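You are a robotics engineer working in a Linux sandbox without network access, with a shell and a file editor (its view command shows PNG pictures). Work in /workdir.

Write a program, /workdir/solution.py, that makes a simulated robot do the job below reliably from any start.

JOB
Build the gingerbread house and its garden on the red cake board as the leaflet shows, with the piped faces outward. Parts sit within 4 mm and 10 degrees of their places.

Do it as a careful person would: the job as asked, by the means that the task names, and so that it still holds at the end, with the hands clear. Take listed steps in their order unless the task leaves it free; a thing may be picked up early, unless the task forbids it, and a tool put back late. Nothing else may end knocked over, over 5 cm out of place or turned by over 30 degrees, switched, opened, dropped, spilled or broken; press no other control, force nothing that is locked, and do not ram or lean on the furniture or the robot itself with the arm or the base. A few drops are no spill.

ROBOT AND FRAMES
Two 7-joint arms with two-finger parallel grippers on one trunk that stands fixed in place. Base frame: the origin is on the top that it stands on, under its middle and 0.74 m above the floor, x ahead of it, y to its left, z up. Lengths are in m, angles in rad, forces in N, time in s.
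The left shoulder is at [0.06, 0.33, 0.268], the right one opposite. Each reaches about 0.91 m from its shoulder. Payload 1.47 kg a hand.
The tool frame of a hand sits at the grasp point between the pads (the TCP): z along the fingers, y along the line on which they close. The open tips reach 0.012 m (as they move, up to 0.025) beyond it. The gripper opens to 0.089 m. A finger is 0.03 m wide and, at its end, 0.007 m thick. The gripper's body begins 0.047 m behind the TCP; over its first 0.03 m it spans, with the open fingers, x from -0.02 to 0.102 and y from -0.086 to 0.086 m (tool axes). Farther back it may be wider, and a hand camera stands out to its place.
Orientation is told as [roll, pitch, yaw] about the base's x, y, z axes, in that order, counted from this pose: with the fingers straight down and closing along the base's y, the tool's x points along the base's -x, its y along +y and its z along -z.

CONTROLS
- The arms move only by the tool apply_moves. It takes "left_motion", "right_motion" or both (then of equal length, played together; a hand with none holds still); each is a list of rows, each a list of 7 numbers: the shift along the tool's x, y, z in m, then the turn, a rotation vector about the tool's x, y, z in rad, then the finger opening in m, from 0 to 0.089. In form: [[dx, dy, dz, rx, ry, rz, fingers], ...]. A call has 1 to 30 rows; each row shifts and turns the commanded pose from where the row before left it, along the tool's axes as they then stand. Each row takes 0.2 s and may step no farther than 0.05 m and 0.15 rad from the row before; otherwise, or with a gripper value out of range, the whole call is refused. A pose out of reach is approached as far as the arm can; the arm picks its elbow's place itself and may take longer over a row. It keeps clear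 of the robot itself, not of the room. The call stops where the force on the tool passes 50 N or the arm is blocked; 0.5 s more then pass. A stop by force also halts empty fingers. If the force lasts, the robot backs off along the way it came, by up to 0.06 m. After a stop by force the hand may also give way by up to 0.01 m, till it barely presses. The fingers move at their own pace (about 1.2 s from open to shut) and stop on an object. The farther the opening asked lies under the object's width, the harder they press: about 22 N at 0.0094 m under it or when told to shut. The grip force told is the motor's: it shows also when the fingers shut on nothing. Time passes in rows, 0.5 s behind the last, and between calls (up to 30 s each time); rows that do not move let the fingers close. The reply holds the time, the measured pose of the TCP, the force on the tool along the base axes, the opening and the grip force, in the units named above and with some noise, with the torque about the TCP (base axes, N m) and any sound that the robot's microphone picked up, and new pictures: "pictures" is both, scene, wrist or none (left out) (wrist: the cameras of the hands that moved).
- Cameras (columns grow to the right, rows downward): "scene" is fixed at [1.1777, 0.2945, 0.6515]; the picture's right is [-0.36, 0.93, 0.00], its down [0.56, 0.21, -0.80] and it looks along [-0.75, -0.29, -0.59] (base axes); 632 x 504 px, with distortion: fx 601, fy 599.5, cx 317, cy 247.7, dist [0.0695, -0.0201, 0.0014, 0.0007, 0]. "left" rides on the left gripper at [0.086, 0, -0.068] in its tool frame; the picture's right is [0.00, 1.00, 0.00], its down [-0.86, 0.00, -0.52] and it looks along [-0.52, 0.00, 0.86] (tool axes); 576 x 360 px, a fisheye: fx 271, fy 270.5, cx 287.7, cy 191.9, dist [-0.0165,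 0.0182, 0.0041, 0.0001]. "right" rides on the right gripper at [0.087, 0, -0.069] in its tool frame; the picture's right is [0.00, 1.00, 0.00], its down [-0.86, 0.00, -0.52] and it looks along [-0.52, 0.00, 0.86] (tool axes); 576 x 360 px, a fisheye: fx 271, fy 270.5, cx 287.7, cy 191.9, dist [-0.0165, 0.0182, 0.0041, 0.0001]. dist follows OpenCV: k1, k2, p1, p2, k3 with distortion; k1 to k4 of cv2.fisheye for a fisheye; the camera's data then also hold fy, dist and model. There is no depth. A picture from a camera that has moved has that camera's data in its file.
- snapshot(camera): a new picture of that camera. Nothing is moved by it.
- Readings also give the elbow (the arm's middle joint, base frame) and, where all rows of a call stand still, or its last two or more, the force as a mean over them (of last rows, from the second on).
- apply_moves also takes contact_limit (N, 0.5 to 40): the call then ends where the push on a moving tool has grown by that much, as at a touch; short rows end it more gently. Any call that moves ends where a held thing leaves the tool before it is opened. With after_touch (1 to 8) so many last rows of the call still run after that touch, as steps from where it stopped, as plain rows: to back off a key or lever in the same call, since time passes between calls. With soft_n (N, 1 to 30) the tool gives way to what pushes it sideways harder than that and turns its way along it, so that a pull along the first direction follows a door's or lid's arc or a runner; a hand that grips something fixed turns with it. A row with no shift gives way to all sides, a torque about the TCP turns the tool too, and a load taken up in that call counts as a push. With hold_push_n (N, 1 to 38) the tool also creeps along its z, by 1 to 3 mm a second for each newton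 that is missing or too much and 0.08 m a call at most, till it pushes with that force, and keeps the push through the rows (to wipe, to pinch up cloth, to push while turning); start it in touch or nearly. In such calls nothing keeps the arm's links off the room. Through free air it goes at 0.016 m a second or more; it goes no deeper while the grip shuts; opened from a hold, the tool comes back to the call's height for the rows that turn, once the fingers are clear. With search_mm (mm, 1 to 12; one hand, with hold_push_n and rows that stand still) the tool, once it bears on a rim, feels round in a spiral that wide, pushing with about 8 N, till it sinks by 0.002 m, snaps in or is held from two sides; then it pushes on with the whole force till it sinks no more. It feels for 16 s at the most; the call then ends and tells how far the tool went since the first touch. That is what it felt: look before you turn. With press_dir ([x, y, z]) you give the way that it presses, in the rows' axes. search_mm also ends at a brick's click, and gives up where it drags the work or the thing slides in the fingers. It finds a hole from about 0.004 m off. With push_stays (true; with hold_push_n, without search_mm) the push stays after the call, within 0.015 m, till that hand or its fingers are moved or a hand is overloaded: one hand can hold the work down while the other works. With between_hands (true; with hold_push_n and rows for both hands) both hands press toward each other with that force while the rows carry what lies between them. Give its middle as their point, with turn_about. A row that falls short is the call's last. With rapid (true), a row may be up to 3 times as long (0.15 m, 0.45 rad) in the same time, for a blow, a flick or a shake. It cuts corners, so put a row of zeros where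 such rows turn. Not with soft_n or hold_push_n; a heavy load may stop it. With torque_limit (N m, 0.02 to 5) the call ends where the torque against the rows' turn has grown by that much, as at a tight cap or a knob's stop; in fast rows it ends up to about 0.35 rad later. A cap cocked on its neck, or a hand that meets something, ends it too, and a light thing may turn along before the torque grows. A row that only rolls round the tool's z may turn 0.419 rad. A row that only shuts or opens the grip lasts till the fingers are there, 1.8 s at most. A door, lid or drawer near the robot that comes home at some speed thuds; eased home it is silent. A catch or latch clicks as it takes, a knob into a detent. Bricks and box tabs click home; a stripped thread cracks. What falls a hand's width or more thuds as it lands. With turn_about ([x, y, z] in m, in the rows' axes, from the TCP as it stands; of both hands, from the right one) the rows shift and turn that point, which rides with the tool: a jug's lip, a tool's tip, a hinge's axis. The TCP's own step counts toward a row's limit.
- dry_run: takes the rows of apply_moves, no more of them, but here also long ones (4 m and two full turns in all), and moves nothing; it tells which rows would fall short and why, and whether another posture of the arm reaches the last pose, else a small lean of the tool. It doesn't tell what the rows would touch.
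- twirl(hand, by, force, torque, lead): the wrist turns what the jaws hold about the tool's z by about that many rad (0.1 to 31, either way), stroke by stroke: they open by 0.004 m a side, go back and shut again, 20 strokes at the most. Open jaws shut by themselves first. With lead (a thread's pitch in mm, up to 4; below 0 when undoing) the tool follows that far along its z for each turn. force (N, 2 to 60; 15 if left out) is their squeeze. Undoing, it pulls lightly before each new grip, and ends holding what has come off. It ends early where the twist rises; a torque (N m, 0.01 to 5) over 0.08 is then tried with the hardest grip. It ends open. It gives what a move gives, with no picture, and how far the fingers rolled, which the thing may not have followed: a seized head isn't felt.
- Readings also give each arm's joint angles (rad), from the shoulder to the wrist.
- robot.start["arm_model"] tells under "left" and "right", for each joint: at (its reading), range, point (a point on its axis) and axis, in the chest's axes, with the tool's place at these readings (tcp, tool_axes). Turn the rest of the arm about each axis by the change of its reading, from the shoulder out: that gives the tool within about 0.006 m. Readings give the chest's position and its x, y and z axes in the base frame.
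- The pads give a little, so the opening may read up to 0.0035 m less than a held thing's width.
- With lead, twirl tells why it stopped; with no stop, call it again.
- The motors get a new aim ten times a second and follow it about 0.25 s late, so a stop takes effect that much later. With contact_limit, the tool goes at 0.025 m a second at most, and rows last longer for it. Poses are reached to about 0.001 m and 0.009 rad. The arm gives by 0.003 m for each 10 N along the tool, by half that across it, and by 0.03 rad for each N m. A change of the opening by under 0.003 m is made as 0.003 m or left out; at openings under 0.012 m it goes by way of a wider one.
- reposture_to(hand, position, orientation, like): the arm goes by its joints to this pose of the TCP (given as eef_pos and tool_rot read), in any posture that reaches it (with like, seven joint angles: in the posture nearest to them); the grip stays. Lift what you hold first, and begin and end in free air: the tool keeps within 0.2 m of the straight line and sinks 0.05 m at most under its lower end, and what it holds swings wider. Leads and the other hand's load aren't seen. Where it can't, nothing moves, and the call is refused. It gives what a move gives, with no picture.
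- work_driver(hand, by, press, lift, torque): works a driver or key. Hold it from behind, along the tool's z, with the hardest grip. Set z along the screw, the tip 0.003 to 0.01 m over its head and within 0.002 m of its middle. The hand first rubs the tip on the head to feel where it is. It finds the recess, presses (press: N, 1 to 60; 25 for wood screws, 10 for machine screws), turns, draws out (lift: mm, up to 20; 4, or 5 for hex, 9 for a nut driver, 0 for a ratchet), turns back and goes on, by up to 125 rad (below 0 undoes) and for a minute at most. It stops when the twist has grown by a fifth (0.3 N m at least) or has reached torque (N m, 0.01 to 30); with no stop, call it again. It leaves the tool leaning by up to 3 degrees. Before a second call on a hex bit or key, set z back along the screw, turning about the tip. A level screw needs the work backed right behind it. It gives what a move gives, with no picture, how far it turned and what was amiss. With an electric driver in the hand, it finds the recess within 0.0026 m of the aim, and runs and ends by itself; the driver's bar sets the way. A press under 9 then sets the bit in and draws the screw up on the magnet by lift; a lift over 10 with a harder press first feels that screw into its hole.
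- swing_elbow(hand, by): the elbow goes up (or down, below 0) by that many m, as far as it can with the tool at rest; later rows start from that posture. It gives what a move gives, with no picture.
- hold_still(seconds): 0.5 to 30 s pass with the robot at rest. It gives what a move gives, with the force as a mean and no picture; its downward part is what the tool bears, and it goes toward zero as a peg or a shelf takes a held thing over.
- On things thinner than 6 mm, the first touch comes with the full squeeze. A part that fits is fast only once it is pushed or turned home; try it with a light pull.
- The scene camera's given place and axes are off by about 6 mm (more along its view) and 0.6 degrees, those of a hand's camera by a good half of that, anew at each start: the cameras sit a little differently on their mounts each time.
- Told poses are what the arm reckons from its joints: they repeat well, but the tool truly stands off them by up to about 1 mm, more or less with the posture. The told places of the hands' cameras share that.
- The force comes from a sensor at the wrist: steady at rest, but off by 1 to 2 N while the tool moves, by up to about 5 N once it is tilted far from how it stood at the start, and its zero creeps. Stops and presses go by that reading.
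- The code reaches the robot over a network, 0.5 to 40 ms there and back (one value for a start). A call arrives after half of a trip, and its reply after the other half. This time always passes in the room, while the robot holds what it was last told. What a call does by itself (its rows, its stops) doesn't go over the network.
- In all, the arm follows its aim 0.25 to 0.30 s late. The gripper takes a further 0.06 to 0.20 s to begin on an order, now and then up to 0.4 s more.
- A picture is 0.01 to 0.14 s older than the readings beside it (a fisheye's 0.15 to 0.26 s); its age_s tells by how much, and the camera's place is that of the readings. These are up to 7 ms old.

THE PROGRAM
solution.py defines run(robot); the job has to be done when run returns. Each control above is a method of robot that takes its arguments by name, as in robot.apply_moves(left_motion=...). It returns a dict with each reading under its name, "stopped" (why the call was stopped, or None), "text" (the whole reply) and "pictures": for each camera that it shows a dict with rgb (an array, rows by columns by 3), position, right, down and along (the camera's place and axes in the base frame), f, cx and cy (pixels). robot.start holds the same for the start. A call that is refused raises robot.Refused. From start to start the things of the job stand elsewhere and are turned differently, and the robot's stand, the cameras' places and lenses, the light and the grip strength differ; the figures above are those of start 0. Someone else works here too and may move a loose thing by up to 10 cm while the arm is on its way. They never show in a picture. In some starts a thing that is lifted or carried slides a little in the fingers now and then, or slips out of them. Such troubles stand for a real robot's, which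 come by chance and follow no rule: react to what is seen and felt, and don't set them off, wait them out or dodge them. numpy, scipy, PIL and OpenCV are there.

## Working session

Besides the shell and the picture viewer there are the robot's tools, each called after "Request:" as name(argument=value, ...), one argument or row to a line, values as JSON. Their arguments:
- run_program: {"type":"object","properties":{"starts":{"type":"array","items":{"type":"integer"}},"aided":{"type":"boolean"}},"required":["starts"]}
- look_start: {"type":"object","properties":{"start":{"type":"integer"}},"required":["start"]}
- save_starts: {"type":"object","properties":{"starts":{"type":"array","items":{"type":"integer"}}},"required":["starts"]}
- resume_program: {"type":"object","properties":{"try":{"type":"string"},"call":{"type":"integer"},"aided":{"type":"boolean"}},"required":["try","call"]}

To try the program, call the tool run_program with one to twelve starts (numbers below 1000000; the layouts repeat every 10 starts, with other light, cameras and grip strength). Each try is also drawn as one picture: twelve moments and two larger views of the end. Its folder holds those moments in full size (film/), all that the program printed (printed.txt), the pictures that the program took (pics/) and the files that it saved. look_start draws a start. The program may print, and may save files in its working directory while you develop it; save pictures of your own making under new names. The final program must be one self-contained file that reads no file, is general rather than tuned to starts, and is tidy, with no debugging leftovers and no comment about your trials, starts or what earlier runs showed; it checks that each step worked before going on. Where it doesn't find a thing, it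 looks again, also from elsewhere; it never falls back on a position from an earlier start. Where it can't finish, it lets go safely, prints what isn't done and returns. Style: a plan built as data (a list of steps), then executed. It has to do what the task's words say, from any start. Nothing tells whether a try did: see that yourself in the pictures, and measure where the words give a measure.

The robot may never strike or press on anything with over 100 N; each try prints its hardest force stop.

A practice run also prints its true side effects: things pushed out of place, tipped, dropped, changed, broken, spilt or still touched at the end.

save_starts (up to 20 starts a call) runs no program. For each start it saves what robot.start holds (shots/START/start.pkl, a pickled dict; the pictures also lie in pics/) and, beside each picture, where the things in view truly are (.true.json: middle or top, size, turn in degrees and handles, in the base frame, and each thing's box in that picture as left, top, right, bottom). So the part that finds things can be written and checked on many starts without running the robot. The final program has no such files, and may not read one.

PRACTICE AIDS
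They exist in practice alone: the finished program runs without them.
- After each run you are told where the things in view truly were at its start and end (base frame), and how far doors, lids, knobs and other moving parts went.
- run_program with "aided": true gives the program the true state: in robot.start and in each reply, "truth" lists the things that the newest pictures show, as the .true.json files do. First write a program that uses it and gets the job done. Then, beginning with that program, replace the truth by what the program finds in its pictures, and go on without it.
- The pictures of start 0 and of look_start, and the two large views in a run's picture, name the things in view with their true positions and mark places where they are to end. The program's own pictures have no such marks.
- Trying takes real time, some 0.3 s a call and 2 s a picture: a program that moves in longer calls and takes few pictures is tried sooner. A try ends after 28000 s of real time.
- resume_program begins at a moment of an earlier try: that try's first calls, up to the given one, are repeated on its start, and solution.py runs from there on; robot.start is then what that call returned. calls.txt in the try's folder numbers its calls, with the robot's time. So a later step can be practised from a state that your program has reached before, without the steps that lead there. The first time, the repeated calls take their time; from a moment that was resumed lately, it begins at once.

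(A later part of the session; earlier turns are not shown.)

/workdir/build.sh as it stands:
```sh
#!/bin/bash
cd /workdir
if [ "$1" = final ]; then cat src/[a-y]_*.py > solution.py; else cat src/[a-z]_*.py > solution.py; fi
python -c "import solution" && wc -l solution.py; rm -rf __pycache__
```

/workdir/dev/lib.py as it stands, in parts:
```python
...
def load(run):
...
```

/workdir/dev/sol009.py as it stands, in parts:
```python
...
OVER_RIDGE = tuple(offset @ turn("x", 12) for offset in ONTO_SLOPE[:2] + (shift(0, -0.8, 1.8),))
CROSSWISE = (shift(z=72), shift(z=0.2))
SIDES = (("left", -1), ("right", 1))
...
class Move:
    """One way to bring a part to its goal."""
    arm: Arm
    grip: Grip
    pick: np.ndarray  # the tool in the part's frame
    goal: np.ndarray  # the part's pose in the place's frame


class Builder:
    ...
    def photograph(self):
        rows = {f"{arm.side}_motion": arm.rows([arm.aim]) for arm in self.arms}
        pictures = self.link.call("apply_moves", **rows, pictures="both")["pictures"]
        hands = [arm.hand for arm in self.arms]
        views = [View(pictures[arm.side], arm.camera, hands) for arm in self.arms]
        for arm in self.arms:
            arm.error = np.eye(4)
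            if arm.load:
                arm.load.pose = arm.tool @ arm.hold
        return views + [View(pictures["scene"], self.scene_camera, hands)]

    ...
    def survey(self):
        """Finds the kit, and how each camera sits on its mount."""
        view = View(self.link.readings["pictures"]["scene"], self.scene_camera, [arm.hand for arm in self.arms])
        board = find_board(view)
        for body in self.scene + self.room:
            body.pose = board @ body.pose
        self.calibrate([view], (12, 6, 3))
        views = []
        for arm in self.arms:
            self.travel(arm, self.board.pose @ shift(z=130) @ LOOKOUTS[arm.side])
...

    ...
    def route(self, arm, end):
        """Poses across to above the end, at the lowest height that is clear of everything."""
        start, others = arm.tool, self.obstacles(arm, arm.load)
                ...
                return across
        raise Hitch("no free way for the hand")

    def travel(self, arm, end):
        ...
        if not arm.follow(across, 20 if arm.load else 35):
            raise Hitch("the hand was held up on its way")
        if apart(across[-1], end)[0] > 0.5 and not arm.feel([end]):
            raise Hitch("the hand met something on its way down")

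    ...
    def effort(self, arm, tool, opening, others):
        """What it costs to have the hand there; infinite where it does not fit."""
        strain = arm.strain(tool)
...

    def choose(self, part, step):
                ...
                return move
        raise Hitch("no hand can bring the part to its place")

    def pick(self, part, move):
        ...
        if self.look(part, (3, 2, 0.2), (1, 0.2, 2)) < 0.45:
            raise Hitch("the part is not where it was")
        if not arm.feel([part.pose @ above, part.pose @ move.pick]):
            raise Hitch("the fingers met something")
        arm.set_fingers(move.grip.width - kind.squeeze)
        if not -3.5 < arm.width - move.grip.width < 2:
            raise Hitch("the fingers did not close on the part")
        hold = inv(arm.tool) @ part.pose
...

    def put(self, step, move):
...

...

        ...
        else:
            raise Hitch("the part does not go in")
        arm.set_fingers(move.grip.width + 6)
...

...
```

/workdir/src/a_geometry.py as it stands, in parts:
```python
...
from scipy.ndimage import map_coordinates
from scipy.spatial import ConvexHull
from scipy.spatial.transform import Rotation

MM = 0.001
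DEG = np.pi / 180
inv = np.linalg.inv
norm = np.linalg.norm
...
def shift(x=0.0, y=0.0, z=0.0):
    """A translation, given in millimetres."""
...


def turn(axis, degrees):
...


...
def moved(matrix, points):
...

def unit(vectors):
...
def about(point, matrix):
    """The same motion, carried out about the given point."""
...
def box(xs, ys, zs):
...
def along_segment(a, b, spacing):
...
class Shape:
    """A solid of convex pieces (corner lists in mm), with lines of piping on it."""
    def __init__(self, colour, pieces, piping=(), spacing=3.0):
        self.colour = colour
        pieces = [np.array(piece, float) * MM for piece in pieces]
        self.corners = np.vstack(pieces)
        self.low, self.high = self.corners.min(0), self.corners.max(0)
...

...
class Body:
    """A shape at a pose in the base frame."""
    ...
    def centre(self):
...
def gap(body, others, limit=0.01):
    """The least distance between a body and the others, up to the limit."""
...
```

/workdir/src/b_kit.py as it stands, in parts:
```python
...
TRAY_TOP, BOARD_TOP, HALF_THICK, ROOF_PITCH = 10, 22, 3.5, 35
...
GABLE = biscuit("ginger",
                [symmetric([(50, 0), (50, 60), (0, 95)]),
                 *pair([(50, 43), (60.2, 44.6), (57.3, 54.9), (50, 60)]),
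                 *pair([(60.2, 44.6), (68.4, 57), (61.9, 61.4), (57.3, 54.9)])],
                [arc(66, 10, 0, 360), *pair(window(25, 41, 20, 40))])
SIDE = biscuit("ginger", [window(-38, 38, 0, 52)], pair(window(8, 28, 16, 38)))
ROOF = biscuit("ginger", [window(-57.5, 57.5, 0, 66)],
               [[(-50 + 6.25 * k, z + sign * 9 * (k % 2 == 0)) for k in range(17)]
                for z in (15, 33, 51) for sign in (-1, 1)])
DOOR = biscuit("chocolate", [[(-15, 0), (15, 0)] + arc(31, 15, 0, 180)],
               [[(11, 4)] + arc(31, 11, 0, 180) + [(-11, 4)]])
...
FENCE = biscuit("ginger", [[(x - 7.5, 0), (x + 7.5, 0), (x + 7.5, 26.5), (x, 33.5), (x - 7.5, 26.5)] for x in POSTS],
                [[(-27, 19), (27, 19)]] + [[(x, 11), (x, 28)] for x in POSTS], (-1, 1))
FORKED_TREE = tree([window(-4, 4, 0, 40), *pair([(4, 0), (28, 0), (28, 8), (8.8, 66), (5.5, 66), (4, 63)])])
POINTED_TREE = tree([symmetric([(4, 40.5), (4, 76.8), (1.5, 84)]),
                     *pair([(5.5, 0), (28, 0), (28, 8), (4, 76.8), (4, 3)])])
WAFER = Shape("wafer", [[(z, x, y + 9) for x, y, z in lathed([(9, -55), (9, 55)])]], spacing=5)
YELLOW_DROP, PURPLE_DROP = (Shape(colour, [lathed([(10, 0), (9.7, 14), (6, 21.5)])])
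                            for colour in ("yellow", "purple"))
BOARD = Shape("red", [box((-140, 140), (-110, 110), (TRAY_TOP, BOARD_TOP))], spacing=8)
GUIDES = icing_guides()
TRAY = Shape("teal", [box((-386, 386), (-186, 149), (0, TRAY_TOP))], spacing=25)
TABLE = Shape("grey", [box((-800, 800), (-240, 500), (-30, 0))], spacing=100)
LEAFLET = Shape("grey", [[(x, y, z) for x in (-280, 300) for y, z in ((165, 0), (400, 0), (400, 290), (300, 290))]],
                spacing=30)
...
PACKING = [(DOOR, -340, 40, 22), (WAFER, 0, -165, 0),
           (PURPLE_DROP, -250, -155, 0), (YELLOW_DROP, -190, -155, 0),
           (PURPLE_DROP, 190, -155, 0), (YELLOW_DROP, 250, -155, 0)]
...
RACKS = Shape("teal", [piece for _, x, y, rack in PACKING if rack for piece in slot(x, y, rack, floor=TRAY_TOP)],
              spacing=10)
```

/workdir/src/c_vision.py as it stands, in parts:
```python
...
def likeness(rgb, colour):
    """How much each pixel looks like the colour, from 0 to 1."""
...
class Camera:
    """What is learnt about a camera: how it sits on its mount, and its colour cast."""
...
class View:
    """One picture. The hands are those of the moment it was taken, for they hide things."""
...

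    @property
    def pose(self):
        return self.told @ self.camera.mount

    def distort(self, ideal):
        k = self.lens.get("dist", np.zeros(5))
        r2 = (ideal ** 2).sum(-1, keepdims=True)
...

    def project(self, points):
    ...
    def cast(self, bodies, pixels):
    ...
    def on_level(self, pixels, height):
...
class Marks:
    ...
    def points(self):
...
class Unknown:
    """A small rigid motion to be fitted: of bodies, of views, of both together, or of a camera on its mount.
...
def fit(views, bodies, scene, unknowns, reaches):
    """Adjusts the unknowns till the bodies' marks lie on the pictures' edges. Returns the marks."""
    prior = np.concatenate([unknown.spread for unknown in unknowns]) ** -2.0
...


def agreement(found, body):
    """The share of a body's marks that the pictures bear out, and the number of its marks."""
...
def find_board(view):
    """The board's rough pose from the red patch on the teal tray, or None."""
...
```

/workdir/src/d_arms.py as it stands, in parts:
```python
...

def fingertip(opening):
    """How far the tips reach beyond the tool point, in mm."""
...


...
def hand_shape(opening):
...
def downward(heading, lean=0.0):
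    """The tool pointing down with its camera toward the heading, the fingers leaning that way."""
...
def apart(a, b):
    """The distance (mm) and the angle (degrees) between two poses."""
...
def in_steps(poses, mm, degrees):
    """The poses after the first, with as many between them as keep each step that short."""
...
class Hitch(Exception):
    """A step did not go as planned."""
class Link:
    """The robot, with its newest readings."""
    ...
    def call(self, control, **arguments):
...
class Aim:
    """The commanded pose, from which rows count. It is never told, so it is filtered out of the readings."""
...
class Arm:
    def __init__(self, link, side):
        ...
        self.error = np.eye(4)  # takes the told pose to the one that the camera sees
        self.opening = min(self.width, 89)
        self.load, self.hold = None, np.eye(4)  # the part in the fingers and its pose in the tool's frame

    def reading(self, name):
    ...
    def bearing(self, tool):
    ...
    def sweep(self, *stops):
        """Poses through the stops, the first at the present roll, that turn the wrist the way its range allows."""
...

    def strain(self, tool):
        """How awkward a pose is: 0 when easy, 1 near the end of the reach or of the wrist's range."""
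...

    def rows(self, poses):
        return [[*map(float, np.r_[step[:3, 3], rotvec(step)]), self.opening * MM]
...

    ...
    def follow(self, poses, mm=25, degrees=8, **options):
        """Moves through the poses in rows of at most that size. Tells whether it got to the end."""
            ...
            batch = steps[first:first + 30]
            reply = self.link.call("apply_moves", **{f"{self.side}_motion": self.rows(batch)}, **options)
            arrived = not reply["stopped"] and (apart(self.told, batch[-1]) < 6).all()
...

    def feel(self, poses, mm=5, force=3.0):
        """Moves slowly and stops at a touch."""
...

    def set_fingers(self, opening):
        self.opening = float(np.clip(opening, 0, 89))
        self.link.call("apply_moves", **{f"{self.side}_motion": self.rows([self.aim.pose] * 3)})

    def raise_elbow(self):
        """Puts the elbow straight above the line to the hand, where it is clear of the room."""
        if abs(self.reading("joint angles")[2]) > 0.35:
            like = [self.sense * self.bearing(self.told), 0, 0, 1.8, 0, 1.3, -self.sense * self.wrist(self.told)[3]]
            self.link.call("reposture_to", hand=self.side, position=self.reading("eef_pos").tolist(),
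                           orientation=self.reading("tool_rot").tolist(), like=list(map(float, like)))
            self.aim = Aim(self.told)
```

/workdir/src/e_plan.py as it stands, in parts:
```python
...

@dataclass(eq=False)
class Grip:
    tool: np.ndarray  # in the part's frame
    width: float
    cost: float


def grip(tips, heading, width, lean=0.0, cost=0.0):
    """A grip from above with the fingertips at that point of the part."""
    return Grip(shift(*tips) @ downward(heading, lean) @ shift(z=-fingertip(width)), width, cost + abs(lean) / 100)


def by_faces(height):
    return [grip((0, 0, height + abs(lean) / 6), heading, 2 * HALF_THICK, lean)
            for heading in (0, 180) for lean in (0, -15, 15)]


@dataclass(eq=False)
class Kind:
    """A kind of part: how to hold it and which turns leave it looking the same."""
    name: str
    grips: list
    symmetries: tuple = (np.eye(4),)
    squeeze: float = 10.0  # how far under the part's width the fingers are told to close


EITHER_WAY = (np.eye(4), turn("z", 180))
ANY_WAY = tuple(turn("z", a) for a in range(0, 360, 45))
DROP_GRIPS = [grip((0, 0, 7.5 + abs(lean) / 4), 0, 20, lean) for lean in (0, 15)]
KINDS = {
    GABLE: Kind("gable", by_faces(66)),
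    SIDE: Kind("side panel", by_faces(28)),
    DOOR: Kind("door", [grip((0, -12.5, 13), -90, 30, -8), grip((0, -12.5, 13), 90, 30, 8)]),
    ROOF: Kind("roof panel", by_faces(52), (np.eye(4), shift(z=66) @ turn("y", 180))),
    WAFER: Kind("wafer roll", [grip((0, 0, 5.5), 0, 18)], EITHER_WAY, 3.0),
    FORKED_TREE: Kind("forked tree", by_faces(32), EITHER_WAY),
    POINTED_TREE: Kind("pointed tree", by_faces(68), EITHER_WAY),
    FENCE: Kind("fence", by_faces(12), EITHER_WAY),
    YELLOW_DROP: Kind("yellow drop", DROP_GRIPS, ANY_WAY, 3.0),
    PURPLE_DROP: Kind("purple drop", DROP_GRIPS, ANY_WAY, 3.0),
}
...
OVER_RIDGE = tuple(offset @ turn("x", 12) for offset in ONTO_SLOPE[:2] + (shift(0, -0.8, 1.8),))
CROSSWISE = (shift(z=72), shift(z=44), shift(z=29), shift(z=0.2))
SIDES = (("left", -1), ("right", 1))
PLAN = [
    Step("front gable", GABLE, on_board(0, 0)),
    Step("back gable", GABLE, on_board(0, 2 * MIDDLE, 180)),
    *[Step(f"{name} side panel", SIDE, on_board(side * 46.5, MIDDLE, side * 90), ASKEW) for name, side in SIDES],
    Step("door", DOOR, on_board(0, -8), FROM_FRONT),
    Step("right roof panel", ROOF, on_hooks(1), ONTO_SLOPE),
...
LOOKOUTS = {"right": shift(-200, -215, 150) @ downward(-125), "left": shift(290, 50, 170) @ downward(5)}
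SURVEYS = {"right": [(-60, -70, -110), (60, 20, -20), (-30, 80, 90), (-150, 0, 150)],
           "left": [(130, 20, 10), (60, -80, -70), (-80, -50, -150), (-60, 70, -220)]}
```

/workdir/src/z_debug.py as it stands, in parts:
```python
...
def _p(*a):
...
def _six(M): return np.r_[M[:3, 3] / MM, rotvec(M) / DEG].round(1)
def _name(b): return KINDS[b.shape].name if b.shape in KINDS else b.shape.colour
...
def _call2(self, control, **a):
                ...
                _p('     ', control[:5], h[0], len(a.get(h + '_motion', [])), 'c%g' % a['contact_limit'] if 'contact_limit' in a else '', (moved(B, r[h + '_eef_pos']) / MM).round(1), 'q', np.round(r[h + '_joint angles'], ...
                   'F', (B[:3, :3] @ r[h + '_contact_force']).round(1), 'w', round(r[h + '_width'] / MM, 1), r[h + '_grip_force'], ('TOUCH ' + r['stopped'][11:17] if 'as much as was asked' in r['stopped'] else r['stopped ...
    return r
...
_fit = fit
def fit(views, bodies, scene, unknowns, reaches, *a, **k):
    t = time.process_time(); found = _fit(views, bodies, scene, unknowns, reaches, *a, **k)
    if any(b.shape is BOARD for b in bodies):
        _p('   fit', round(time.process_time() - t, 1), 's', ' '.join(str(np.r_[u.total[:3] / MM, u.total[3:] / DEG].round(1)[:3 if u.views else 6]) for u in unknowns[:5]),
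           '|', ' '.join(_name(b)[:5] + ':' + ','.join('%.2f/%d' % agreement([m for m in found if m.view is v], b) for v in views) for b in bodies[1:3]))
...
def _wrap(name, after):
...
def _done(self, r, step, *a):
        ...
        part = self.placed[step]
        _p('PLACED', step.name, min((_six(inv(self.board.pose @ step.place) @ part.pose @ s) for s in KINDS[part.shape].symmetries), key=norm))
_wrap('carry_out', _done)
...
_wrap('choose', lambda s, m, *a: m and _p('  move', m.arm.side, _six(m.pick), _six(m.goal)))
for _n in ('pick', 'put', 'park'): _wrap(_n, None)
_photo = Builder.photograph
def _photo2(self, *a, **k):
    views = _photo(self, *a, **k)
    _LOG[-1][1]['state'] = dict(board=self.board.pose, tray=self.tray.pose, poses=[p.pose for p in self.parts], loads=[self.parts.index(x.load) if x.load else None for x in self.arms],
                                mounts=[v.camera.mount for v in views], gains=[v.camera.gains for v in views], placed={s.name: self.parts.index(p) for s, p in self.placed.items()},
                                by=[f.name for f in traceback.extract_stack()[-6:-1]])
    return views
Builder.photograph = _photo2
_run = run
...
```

View /workdir/v/a.png

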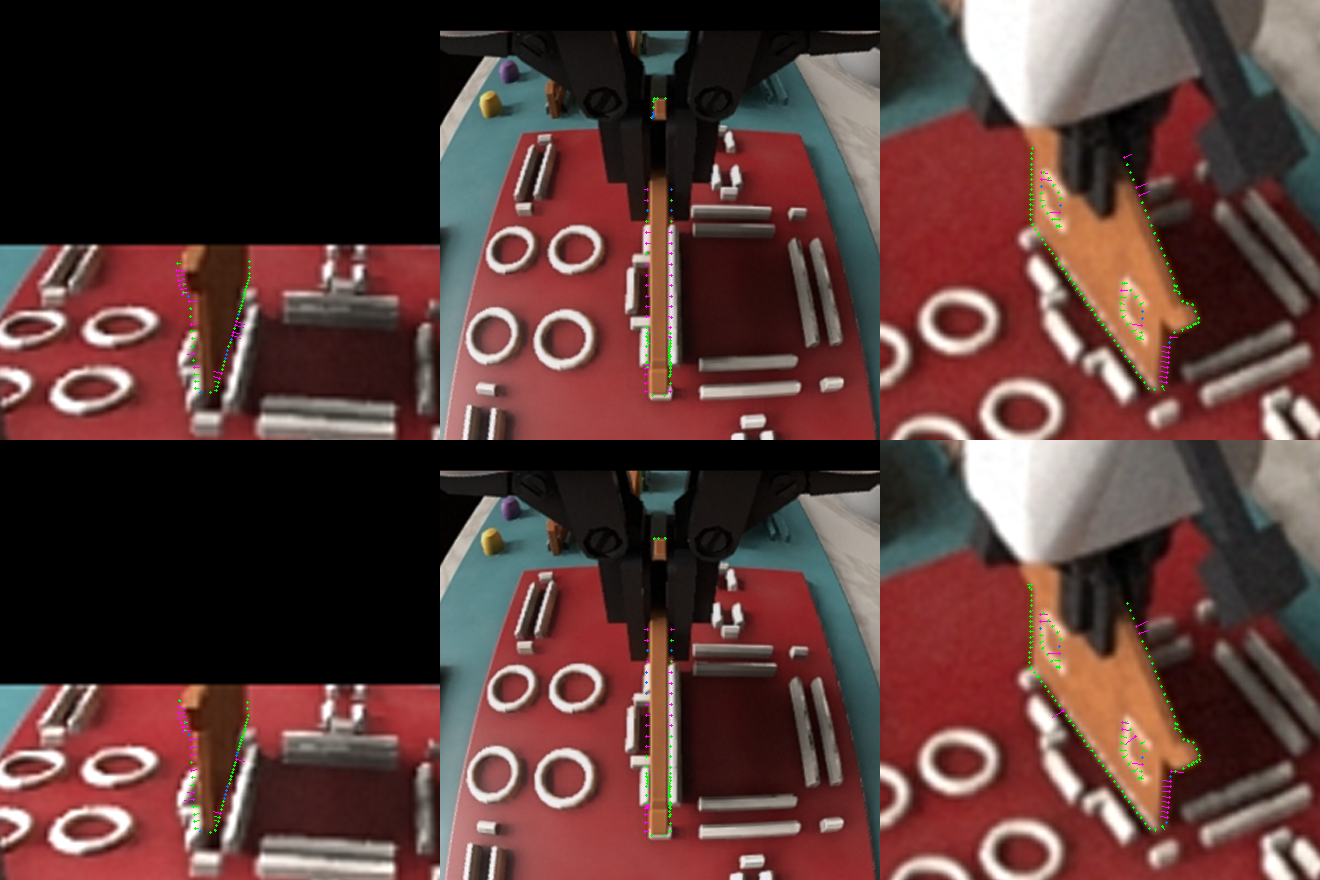

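```bash
cd /workdir && cat dev/fake.py && python - <<'E'
import re
def sub(f,a,b,n=1):
    s=open(f).read(); assert a in s,(f,a); open(f,'w').write(s.replace(a,b) if n==0 else s.replace(a,b,n))
sub('src/a_geometry.py','''        pieces = [np.array(piece, float) * MM for piece in pieces]
''','''        self.pieces = pieces = [np.array(piece, float) * MM for piece in pieces]
''')
sub('src/a_geometry.py','from scipy.spatial import ConvexHull\n','from scipy.spatial import ConvexHull\nfrom scipy.spatial.distance import cdist\n')
s=open('src/d_arms.py').read()
a=s.index('    def strain(self'); b=s.index('    def rows(self')
s=s[:a]+'''    def skeleton(self, tool):
        """Shoulder, elbow, wrist, flange and tool point, with the elbow straight above the line to the wrist."""
        flange = tool @ shift(z=-247)
        wrist = moved(flange, WRIST_OFFSET * unit(moved(inv(flange), self.shoulder) * (1, 1, 0)))
        reach = wrist - self.shoulder
        along = (UPPER_ARM ** 2 - FOREARM ** 2 + reach @ reach) / (2 * norm(reach))
        upward = np.sqrt(max(0, UPPER_ARM ** 2 - along ** 2)) * unit(np.cross(reach, np.cross((0, 0, 1), reach)))
        return np.array([self.shoulder, self.shoulder + along * unit(reach) + upward, wrist, flange[:3, 3], tool[:3, 3]])

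    def outline(self, tool):
        joints = self.skeleton(tool)
        return np.vstack([along_segment(a, b, 0.03) for a, b in zip(joints, joints[1:])])

    def stoop(self, tool):
        """How far the upper arm leans toward the hand, in radians."""
        _, elbow, wrist, _, _ = self.skeleton(tool) - self.shoulder
        return np.arctan2(elbow[:2] @ unit(wrist[:2]), elbow[2])

    def strain(self, tool):
        """How awkward a pose is: 0 when easy, 1 near the end of the reach or of the wrist's range,
        or where the elbow begins to stand out behind the robot."""
        reach = norm(self.skeleton(tool)[2] - self.shoulder)
        outward = tool[:2, 2] @ unit((tool[:3, 3] - self.shoulder)[:2])
        excess = [(reach - 0.55) / 0.07, (-0.1 - self.stoop(tool)) / 0.2,
                  (abs(self.wrist(tool)[3]) - 2.2) / 0.7, (outward - 0.5) / 0.4]
        return (np.maximum(excess, 0) ** 2).sum()

'''+s[b:]
a=s.index('    def set_fingers(self')
s=s[:a]+'''    def set_fingers(self, opening):
        self.opening = float(np.clip(opening, 0, WIDEST))
        for _ in range(2):
            self.link.call("apply_moves", **{f"{self.side}_motion": self.rows([self.aim.pose])})

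    def raise_elbow(self):
        """Keeps the elbow above the line to the hand, where it is clear of the room."""
        if abs(self.reading("joint angles")[2]) > 0.3:
            self.link.call("swing_elbow", hand=self.side, by=0.1)
            self.aim = Aim(self.told)

    def unwind(self):
        """Takes the twist out of the upper arm. The hand needs free air around it."""
        like = self.reading("joint angles")
        if abs(like[2]) > 0.3:
            like[:3] = self.sense * self.bearing(self.told), self.stoop(self.told) - 0.18, 0
            like[[4, 6]] = 0, -self.sense * self.wrist(self.told)[3]
            self.link.call("reposture_to", hand=self.side, position=self.reading("eef_pos").tolist(),
                           orientation=self.reading("tool_rot").tolist(), like=like.tolist())
            self.aim = Aim(self.told)


'''
s=s.replace('''    @property
    def hand(self):''','''    @property
    def gripping(self):
        return self.width > 3.5 and self.reading("grip_force") > 0.8

    @property
    def hand(self):''')
s=s.replace('min(self.width, 89)','min(self.width, WIDEST)')
s=s.replace('''def fingertip(opening):''','''UPPER_ARM, FOREARM, WRIST_OFFSET = 0.298, 0.351, 0.076
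WIDEST = 89  # the fingers' opening in mm


def fingertip(opening):''',1)
open('src/d_arms.py','w').write(s)

s=open('src/c_vision.py').read()
s+='''def silhouette(view, body):
    mask = np.zeros(view.size[::-1], np.uint8)
    for piece in body.shape.pieces:
        corners = view.project(moved(body.pose, piece)).clip(-999, 1999) * 8
        cv2.fillConvexPoly(mask, cv2.convexHull(corners.astype(np.int32)), 1, shift=3)
    return mask


def stray_patches(view, part, others):
    """The patches of the part's colour around the tray that no other thing accounts for, largest first."""
    mask = likeness(cv2.GaussianBlur(view.raw * view.camera.gains, (0, 0), 1), part.shape.colour) > 0.5
    pixels = np.argwhere(mask)[:, ::-1]
    ground = np.array([body.shape in GROUND for body in others + view.hands] + [False])
    known = np.zeros(mask.shape, np.uint8)
    known[mask] = ~ground[view.cast(others, pixels)[0]]
    stray = (mask & (cv2.dilate(known, np.ones((5, 5))) == 0)).astype(np.uint8)
    stray = cv2.morphologyEx(cv2.morphologyEx(stray, cv2.MORPH_OPEN, np.ones((3, 3))), cv2.MORPH_CLOSE, np.ones((7, 7)))
    count, labels, stats, _ = cv2.connectedComponentsWithStats(stray)
    return [labels == k for k in 1 + np.argsort(-stats[1:, cv2.CC_STAT_AREA])[:3] if stats[k, cv2.CC_STAT_AREA] > 30]


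def settle(body, others):
    """Moves a body up or down till it rests on the others."""
    high = moved(shift(z=300), body.shape.points[::3] @ body.pose[:3, :3].T + body.pose[:3, 3])
    origin = body.centre + (0, 0, 100)
    _, depth = cast(others, origin, unit(high - origin))
    fall = min((depth - norm(high - origin, axis=1)).min(), high[:, 2].min())
    body.pose = shift(z=300 - fall / MM) @ body.pose


def resting_poses(view, patch, shape, tilts, others):
    """The few ways for a shape to rest that match the patch best."""
    middle, scored = np.argwhere(patch).mean(0)[::-1], []
    ground = [body for body in others if body.shape in (TABLE, TRAY, BOARD)]
    for tilt in tilts:
        body = Body(shape, turn("x", tilt))
        for _ in range(3):
            body.pose = pose(position=view.on_level(middle, body.centre[2]) - body.centre) @ body.pose
            settle(body, ground)
        for heading in range(0, 360, 15):
            guess = Body(shape, about(body.centre, turn("z", heading)) @ body.pose)
            moments = cv2.moments(silhouette(view, guess))
            drawn = np.array([moments["m10"], moments["m01"]]) / max(moments["m00"], 1)
            guess.pose[:3, 3] += view.on_level(middle, body.centre[2]) - view.on_level(drawn, body.centre[2])
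            mask = silhouette(view, guess) > 0
            scored.append((np.count_nonzero(mask & patch) / np.count_nonzero(mask | patch), guess.pose))
    return [guess for overlap, guess in sorted(scored, key=lambda item: -item[0])[:6] if overlap > 0.3]


def locate(views, part, tilts, scene):
    """Looks for a part anywhere about the tray and puts it where the pictures bear it out best. Tells how well."""
    others = [body for body in scene if body is not part]
    guesses = [part.pose] + [guess for view in views for patch in stray_patches(view, part, others)
                             for guess in resting_poses(view, patch, part.shape, tilts, others)]
    results = []
    for part.pose in guesses:
        loose = Unknown(pose(position=part.centre), (5, 5, 1), (2, 2, 8), [part])
        share, count = agreement(fit(views, [part], scene, [loose], (10, 6, 3)), part)
        results.append(((share - 0.4) * np.sqrt(count), share * (count > 15), part.pose))
    _, share, part.pose = max(results, key=lambda result: result[0])
    return share


'''
open('src/c_vision.py','w').write(s)
open('src/b_kit.py','w').write(open('src/b_kit.py').read()) if 0 else None
s=open('src/b_kit.py').read().rstrip()+'\nGROUND = (TABLE, TRAY, RACKS, BOARD, GUIDES)\n\n\n'
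s=s.replace('TABLE = Shape("grey", [box((-800, 800), (-240, 500), (-30, 0))], spacing=100)','TABLE = Shape("grey", [box((-480, 520), (-290, 300), (-30, 0))], spacing=100)')
open('src/b_kit.py','w').write(s)

s=open('src/e_plan.py').read()
a=s.index('@dataclass(eq=False)\nclass Grip'); b=s.index('@dataclass(eq=False)\nclass Step')
s=s[:a]+'''@dataclass(eq=False)
class Grip:
    tool: np.ndarray  # in the part's frame
    width: float
    cost: float


def grip(tips, heading, width, lean=0.0, cost=0.0):
    """A grip from above with the fingertips at that point of the part."""
    return Grip(shift(*tips) @ downward(heading, lean) @ shift(z=-fingertip(width)), width, cost + abs(lean) / 100)


def by_faces(height, cost=0.0):
    return [grip((0, 0, height + abs(lean) / 6), heading, 2 * HALF_THICK, lean, cost)
            for heading in (0, 180) for lean in (0, -15, 15)]


def by_edges(height, width):
    return [grip((0, 0, height), heading, width, lean) for heading in (-90, 90) for lean in (0, -15, 15)]


@dataclass(eq=False)
class Kind:
    """A kind of part: how to hold it, which turns leave it looking the same and how it may rest."""
    name: str
    grips: list
    squeeze: float  # how far under the part's width the fingers are told to close, in mm
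    symmetries: tuple = (np.eye(4),)
    tilts: tuple = (0, 90, -90)


EITHER_WAY = (np.eye(4), turn("z", 180))
ANY_WAY = tuple(turn("z", a) for a in range(0, 360, 45))
DROP_GRIPS = [grip((0, 0, 7.5 + lean / 5), 0, 19.5, lean) for lean in (0, 15, 30)]
# Fingers that close on something as thin as a biscuit may bite at full force, so the brittle trees go by their edges.
KINDS = {
    GABLE: Kind("gable", by_faces(66), 4.5),
    SIDE: Kind("side panel", by_faces(28), 4.5),
    DOOR: Kind("door", [grip((0, -12.5, 13), -90, 30, -8), grip((0, -12.5, 13), 90, 30, 8)], 5.0),
    ROOF: Kind("roof panel", by_faces(52), 4.5, (np.eye(4), shift(z=66) @ turn("y", 180))),
    WAFER: Kind("wafer roll", [grip((0, 0, 5.5), 0, 18)], 2.6, EITHER_WAY, (0,)),
    FORKED_TREE: Kind("forked tree", by_edges(36, 37.5), 3.5, EITHER_WAY),
    POINTED_TREE: Kind("pointed tree", by_edges(48, 28), 3.5, EITHER_WAY),
    FENCE: Kind("fence", by_edges(11, 60) + by_faces(12, 0.5), 4.0, EITHER_WAY),
    YELLOW_DROP: Kind("yellow drop", DROP_GRIPS, 2.6, ANY_WAY, (0, 90)),
    PURPLE_DROP: Kind("purple drop", DROP_GRIPS, 2.6, ANY_WAY, (0, 90)),
}


'''+s[b:]
s=s.replace('CROSSWISE = (shift(z=72), shift(z=44), shift(z=29), shift(z=0.2))','CROSSWISE = (shift(z=72), shift(z=0.2))')
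s=re.sub(r'LOOKOUTS = .*\n','''LOOKOUTS = {"right": [shift(-190, -195, 150) @ downward(-128, -10), shift(-400, -400, 180) @ downward(-100)],
            "left": [shift(250, 50, 170) @ downward(5, -15), shift(330, 130, 260) @ downward(5)]}
''',s)
open('src/e_plan.py','w').write(s)
E
cat > src/f_builder.py <<'E'
# ---------------------------------------------------------------- building

@dataclass(eq=False)
class Move:
    """One way to bring a part to its goal."""
    arm: Arm
    grip: Grip
    pick: np.ndarray  # the tool in the part's frame
    goal: np.ndarray  # the part's pose in the place's frame


def clear_of(shape, tool, width):
    """The move back along the tool that takes the fingers well clear of a part; the tool is in the part's frame."""
    return shift(z=moved(inv(tool), shape.corners)[:, 2].min() / MM - fingertip(width) - 14)


class Builder:
    def __init__(self, robot):
        self.link = Link(robot)
        self.arms = [Arm(self.link, side) for side in ("left", "right")]
        self.scene_camera = Camera()
        self.board, self.guides = Body(BOARD, np.eye(4)), Body(GUIDES, np.eye(4))
        self.tray, self.racks = Body(TRAY, np.eye(4)), Body(RACKS, np.eye(4))
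        self.room = [Body(TABLE, np.eye(4)), Body(LEAFLET, np.eye(4))]
        self.parts = [Body(shape, shift(x, y, TRAY_TOP)) for shape, x, y, _ in PACKING]
        self.scene = [self.board, self.guides, self.tray, self.racks, *self.room, *self.parts]
        self.placed = {}

    def other(self, arm):
        return self.arms[arm is self.arms[0]]

    # ------------------------------------------------------------ looking

    def photograph(self):
        rows = {f"{arm.side}_motion": arm.rows([arm.aim.pose]) for arm in self.arms}
        pictures = self.link.call("apply_moves", **rows, pictures="both")["pictures"]
        hands = [arm.hand for arm in self.arms]
        views = [View(pictures[arm.side], arm.camera, hands) for arm in self.arms]
        for arm in self.arms:
            arm.error = np.eye(4)
            if arm.load:
                arm.load.pose = arm.tool @ arm.hold
        return views + [View(pictures["scene"], self.scene_camera, hands)]

    def measure(self, views, loose, reaches=(6, 4, 3)):
        """Fits the hands against the board, and with them the loose unknowns' parts. Returns the marks."""
        told = [view.told for view in views]
        unknowns = [Unknown(pose(position=arm.tool[:3, 3]), 0.4, 0.05, [arm.load] if arm.load else [], [view])
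                    for arm, view in zip(self.arms, views)]
        unknowns.append(Unknown(self.board.pose, 0.3, 0, views=views[2:]))
        parts = [part for unknown in loose for part in unknown.bodies]
        found = fit(views, [self.board, self.guides, *parts], self.scene, unknowns + loose, reaches)
        for arm, view, before in zip(self.arms, views, told):
            arm.error = view.told @ inv(before) @ arm.error
            if arm.load:
                arm.hold = inv(arm.tool) @ arm.load.pose
        return found

    def look_at(self, part):
        """Measures a part where it rests. Tells how well the pictures bear it out."""
        loose = Unknown(pose(position=part.centre), (3, 3, 0.3), (0.5, 0.5, 2), [part])
        return agreement(self.measure(self.photograph(), [loose]), part)[0]

    def look_in_hand(self, arm):
        """Measures how the part sits in the fingers, in which it may have slid or turned."""
        views = self.photograph()
        for reaches in ((6, 4, 3), (24, 16, 10, 6, 4, 3)):
            loose = Unknown(arm.tool @ shift(z=15), (2, 0.3, 2), (0.4, 3, 0.4), [arm.load])
            if agreement(self.measure(views, [loose], reaches), arm.load)[0] > 0.6:
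                return
        raise Hitch("the part cannot be made out in the fingers")

    def find(self, part):
        """Looks for a part that is not where it was: from afar, from above the tray if need be, then close by."""
        tilts = KINDS[part.shape].tilts
        for spot in [None, part.centre, *moved(self.tray.pose, np.array(SEARCH_SPOTS) * MM)]:
            if spot is not None:
                self.hover(spot, 190)
            if locate(self.photograph(), part, tilts, self.scene) > 0.45:
                self.hover(part.centre, 125)
                if locate(self.photograph(), part, tilts, self.scene) > 0.55:
                    return
        raise Hitch(f"the {KINDS[part.shape].name} is nowhere to be seen")

    def survey(self):
        """Finds the kit, and how each camera sits on its mount."""
        view = View(self.link.readings["pictures"]["scene"], self.scene_camera, [arm.hand for arm in self.arms])
        board = find_board(view)
        for body in self.scene:
            body.pose = board @ body.pose
        self.calibrate([view], (12, 6, 3))
        views = []
        for arm in self.arms:
            self.travel(arm, self.board.pose @ shift(z=130) @ LOOKOUTS[arm.side][0])
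            arm.unwind()
        for arm in self.arms:
            for x, y, heading in SURVEYS[arm.side]:
                self.travel(arm, self.board.pose @ shift(x, y, 135) @ downward(heading))
                reply = self.link.call("apply_moves", **{f"{arm.side}_motion": arm.rows([arm.aim.pose])}, pictures="wrist")
                views.append(View(reply["pictures"][arm.side], arm.camera, [a.hand for a in self.arms]))
            self.park(arm)
        self.calibrate(views + self.photograph(), (20, 12, 6, 3, 3))

    def calibrate(self, views, reaches):
        cameras = dict.fromkeys(view.camera for view in views)
        unknowns = [Unknown(self.board.pose, (20, 20, 0), (0, 0, 5), self.scene)]
        unknowns += [Unknown(None, 5, 0.6, camera=camera) for camera in cameras]
        unknowns += [Unknown(self.board.pose, 0.4, 0.02, views=[view for view in views if view.camera is camera])
                     for camera in cameras]
        unknowns += [Unknown(view.pose, 0.1, 0.02, views=[view]) for view in views]
        return fit(views, [self.board, self.guides, *self.parts], self.scene, unknowns, reaches)

    # ------------------------------------------------------------ moving

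    def route(self, arm, end):
        """Poses across to above the end, at the lowest height that is clear of everything."""
        others = [body for body in self.scene if body is not arm.load] + [self.other(arm).hand]
        carried = [Body(hand_shape(round(max(arm.width, arm.opening))), np.eye(4))]
        carried += [Body(arm.load.shape, arm.hold)] if arm.load else []
        for level in np.arange(min(arm.tool[2, 3], end[2, 3]), 0.4, 0.012):
            across = arm.sweep(*(pose(position=(0, 0, max(0, level - p[2, 3]))) @ p for p in (arm.tool, end)))
            if all(gap(Body(body.shape, tool @ body.pose), others, 0.012) >= 0.012
                   for tool in [across[0]] + in_steps(across, 18, 10) for body in carried):
                return across
        raise Hitch("no free way for the hand")

    def travel(self, arm, end):
        across = self.route(arm, end)
        if not arm.follow(across, 20 if arm.load else 35):
            raise Hitch("the hand was held up on its way")
        arm.raise_elbow()
        if apart(across[-1], end)[0] > 0.5 and not arm.feel([end]):
            raise Hitch("the hand met something on its way down")

    def park(self, arm, *busy):
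        """Brings an arm to its first lookout that leaves the other one room at these poses."""
        other = self.other(arm)
        taken = np.vstack([other.outline(tool) for tool in (other.tool, *busy)])
        lookout = max((self.tray.pose @ lookout for lookout in LOOKOUTS[arm.side]),
                      key=lambda tool: min(0.16, cdist(arm.outline(tool), taken).min()))
        if apart(arm.tool, lookout)[0] > 10:
            arm.opening = WIDEST
            self.travel(arm, lookout)
            arm.unwind()

    def hover(self, point, height):
        """Brings the camera of the handier arm to look at a point from that height."""
        options = [(arm, shift(*point[:2] / MM, height) @ downward(arm.bearing(pose(position=point)) / DEG, lean)
                    @ shift(x=-2 * lean)) for arm in self.arms for lean in (0, 20, 40)]
        arm, tool = min(options, key=lambda option: option[0].strain(option[1]))
        self.park(self.other(arm), tool)
        arm.opening = WIDEST
        self.travel(arm, tool)

    # ------------------------------------------------------------ one step

    def effort(self, arm, tool, opening, part):
        """What it costs to have the hand there; infinite where it does not fit."""
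        strain, others = arm.strain(tool), [body for body in self.scene if body is not part]
        if strain > 2:
            return np.inf
        room = min(gap(Body(hand_shape(round(opening)), tool @ shift(z=-back)), others, 0.004) for back in (0, 15))
        return strain + (0.004 - room) * 100 if room > 0.0003 else np.inf

    def choose(self, part, step):
        kind, place, options = KINDS[part.shape], self.board.pose @ step.place, []
        for arm, grip in product(self.arms, kind.grips):
            picks = [(self.effort(arm, part.pose @ s @ grip.tool, grip.width + 14, part), s) for s in kind.symmetries]
            if min(cost for cost, _ in picks) == np.inf:
                continue
            puts = [(self.effort(arm, place @ step.entry[-1] @ s @ grip.tool, grip.width + 6, part), s)
                    for s in kind.symmetries]
            for (pick_cost, first), (put_cost, last) in product(picks, puts):
                turning = apart(part.pose @ first, place @ last)[1] / 1000
                distance = norm(part.centre - (self.tray.pose @ LOOKOUTS[arm.side][0])[:3, 3])
                options.append((pick_cost + put_cost + grip.cost + turning + distance / 10,
                                Move(arm, grip, first @ grip.tool, last @ inv(first))))
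        for cost, move in sorted(options, key=lambda option: option[0])[:8]:
            if cost < np.inf:
                pick, put = part.pose @ move.pick, place @ step.entry[-1] @ move.goal @ move.pick
                lifted = shift(z=60) @ pick
                self.park(self.other(move.arm), lifted, pick, put)
                if move.arm.reaches(move.arm.sweep(move.arm.told, lifted, pick, lifted, shift(z=40) @ put, put)):
                    return move
        raise Hitch("no hand can bring the part to its place")

    def pick(self, part, move):
        arm, above = move.arm, move.pick @ clear_of(part.shape, move.pick, move.grip.width)
        arm.opening = move.grip.width + 14
        self.travel(arm, part.pose @ above)
        if self.look_at(part) < 0.5:
            raise Hitch("the part is not where it was")
        if not arm.feel([part.pose @ above, part.pose @ move.pick]):
            raise Hitch("the fingers met something")
        arm.set_fingers(move.grip.width - KINDS[part.shape].squeeze)
        if not arm.gripping or abs(arm.width - move.grip.width) > 3.5:
            raise Hitch("the fingers did not close on the part")
        hold = inv(arm.tool) @ part.pose
        hold[1, 3] = inv(move.pick)[1, 3]
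        arm.load, arm.hold = part, hold
        if not arm.follow([shift(z=14) @ arm.tool], 5):
            raise Hitch("the part did not come along")

    def lower(self, arm, path):
        """Feels along the path. Where the part meets a sloping edge, it follows the sideways push."""
        steps, unloaded = in_steps(path, 1, 2), arm.reading("contact_force")
        ahead = path
        for _ in range(5):
            arm.feel(ahead, 3, 4)
            if not arm.gripping:
                raise Hitch("the part left the fingers")
            if apart(arm.tool, steps[-1])[0] < 1.8:
                return True
            steps = steps[min(len(steps) - 1, 2 + np.argmin([apart(arm.tool, step).sum() for step in steps])):]
            arm.follow([steps[0]] * 3)
            push = arm.reading("contact_force") - unloaded
            if push[2] > 3 and norm(push[:2]) < 0.25 * push[2]:
                return False
            nudge = shift(*unit(push[:2]) * min(0.7, 0.4 * norm(push[:2])))
            steps = [nudge @ step for step in steps]
            ahead = steps[:-1:2] + steps[-1:]
        return False

    def put(self, step, move):
        arm, part = move.arm, move.arm.load

        def path():
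            return [self.board.pose @ step.place @ offset @ move.goal @ inv(arm.hold) for offset in step.entry]

        self.travel(arm, path()[0])
        self.park(self.other(arm), path()[-1])
        for _ in range(4):
            self.look_in_hand(arm)
            if self.lower(arm, path()):
                break
            arm.follow([tool for tool in path()[::-1] if tool[2, 3] > arm.tool[2, 3]] + path()[:1], 5)
        else:
            raise Hitch("the part does not go in")
        arm.set_fingers(move.grip.width + 6)
        arm.load, part.pose = None, self.board.pose @ step.place @ move.goal
        arm.follow([arm.tool @ clear_of(part.shape, inv(arm.hold), move.grip.width)], 6)

    def inspect(self):
        loose = [Unknown(pose(position=part.centre), 1.5, 2, [part]) for part in self.placed.values()]
        return self.measure(self.photograph(), loose)

    def carry_out(self, step):
        free = [part for part in self.parts if part.shape is step.shape and part not in self.placed.values()]
        part = min(free, key=lambda body: round(norm(body.centre - (self.board.pose @ step.place)[:3, 3]), 2))
        for attempt in range(3):
            move = self.choose(part, step)
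            try:
                self.pick(part, move)
                self.put(step, move)
                break
            except Hitch:
                arm = move.arm
                if arm.load and arm.gripping or attempt == 2:
                    raise
                arm.load = None
                arm.set_fingers(move.grip.width + 14)
                arm.follow([arm.tool @ shift(z=-60)], 6)
                self.park(arm)
                self.find(part)
        self.park(move.arm)
        self.park(self.other(move.arm))
        self.placed[step] = part
        self.inspect()


def run(robot):
    builder = Builder(robot)
    builder.survey()
    for step in PLAN:
        builder.carry_out(step)


E
python - <<'E'
s=open('/workdir/src/z_debug.py').read()
s=s.replace("for _n in ('pick', 'put', 'park'): _wrap(_n, None)","""for _n in ('pick', 'put', 'park'): _wrap(_n, None)
def _off(self, step):
    part = self.placed[step]
    return min((_six(inv(self.board.pose @ step.place @ pose(position=part.shape.centre)) @ part.pose @ s @ pose(position=part.shape.centre)) for s in KINDS[part.shape].symmetries), key=norm)
_wrap('inspect', lambda s, f, *a: _p('  INSPECT', ' '.join('%s:%.2f/%d/%.1f/%.0f' % (_name(p)[:3], *agreement(_S['found'], p), norm(_off(s, k)[:3]), norm(_off(s, k)[3:])) for k, p in s.placed.items())))
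_wrap('find', lambda s, r, p: _p('  FOUND', _name(p), _six(inv(s.board.pose) @ p.pose)))
_locate = locate
def locate(views, part, *a):
    t = time.process_time(); r = _locate(views, part, *a); _p('   locate', round(time.process_time() - t, 1), 's', r, _six(inv(_S['b'].board.pose) @ part.pose)); return r""")
s=s.replace("found = _fit(views, bodies, scene, unknowns, reaches, *a, **k)","found = _S['found'] = _fit(views, bodies, scene, unknowns, reaches, *a, **k)")
s=s.replace("min((_six(inv(self.board.pose @ step.place) @ part.pose @ s) for s in KINDS[part.shape].symmetries), key=norm))","_off(self, step))")
s=s.replace("for u in unknowns[:5]","for u in unknowns[:4]")
open('/workdir/src/z_debug.py','w').write(s)
E
./build.sh
```

```text
# kinematic stand-in robot: checks the logic and the planner without pictures
import sys; sys.path.insert(0,'/workdir'); import os; os.chdir('/tmp')
import pickle,json,numpy as np, solution as S
from scipy.spatial.transform import Rotation
from lib import truth_board
k=int(sys.argv[1]) if len(sys.argv)>1 else 0
B=truth_board(json.load(open(f'/workdir/shots/{k}/pics/000_scene.true.json'))['things'])
class Fake:
    replay=True
    class Refused(Exception): pass
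    def __init__(s):
        s.start=pickle.load(open(f'/workdir/shots/{k}/start.pkl','rb')); s.r=dict(s.start)
    def apply_moves(s,**a):
        for h in('left','right'):
            if h+'_motion' not in a: continue
            M=S.pose(Rotation.from_euler('xyz',s.r[h+'_tool_rot']).as_matrix(),s.r[h+'_eef_pos'])@S.downward(180)
            assert 0<len(a[h+'_motion'])<=30
            for row in a[h+'_motion']:
                assert np.linalg.norm(row[:3])<=.05 and np.linalg.norm(row[3:6])<=.15; M=M@S.twist(row[:6])
            s.r[h+'_eef_pos']=M[:3,3]; s.r[h+'_tool_rot']=Rotation.from_matrix((M@S.inv(S.downward(180)))[:3,:3]).as_euler('xyz')
            arm=[x for x in S._S['b'].arms if x.side==h][0]
            s.r[h+'_width']=max(row[6],W.get(h,0)/1000); s.r[h+'_joint angles']=[0]*6+[-arm.sense*arm.wrist(M)[3]]
        s.r['time_s']+=.5+.2*len(a.get('left_motion',a.get('right_motion')))
        return dict(s.r)
    def dry_run(s,**a): return {'text':'every row is in reach'}
W={}
def look(self,part,*a,**k): return 1.0
def calibrate(self,views,r):
    M=B@S.inv(self.board.pose)
    for b in self.scene+self.room: b.pose=M@b.pose
S.Builder.look=look; S.Builder.calibrate=calibrate
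ch=S.Builder.choose
def choose(self,*a):
    m=ch(self,*a)
    if m: W[m.arm.side]=m.grip.width
    return m
S.Builder.choose=choose
S.run(Fake())
1268 solution.py
```

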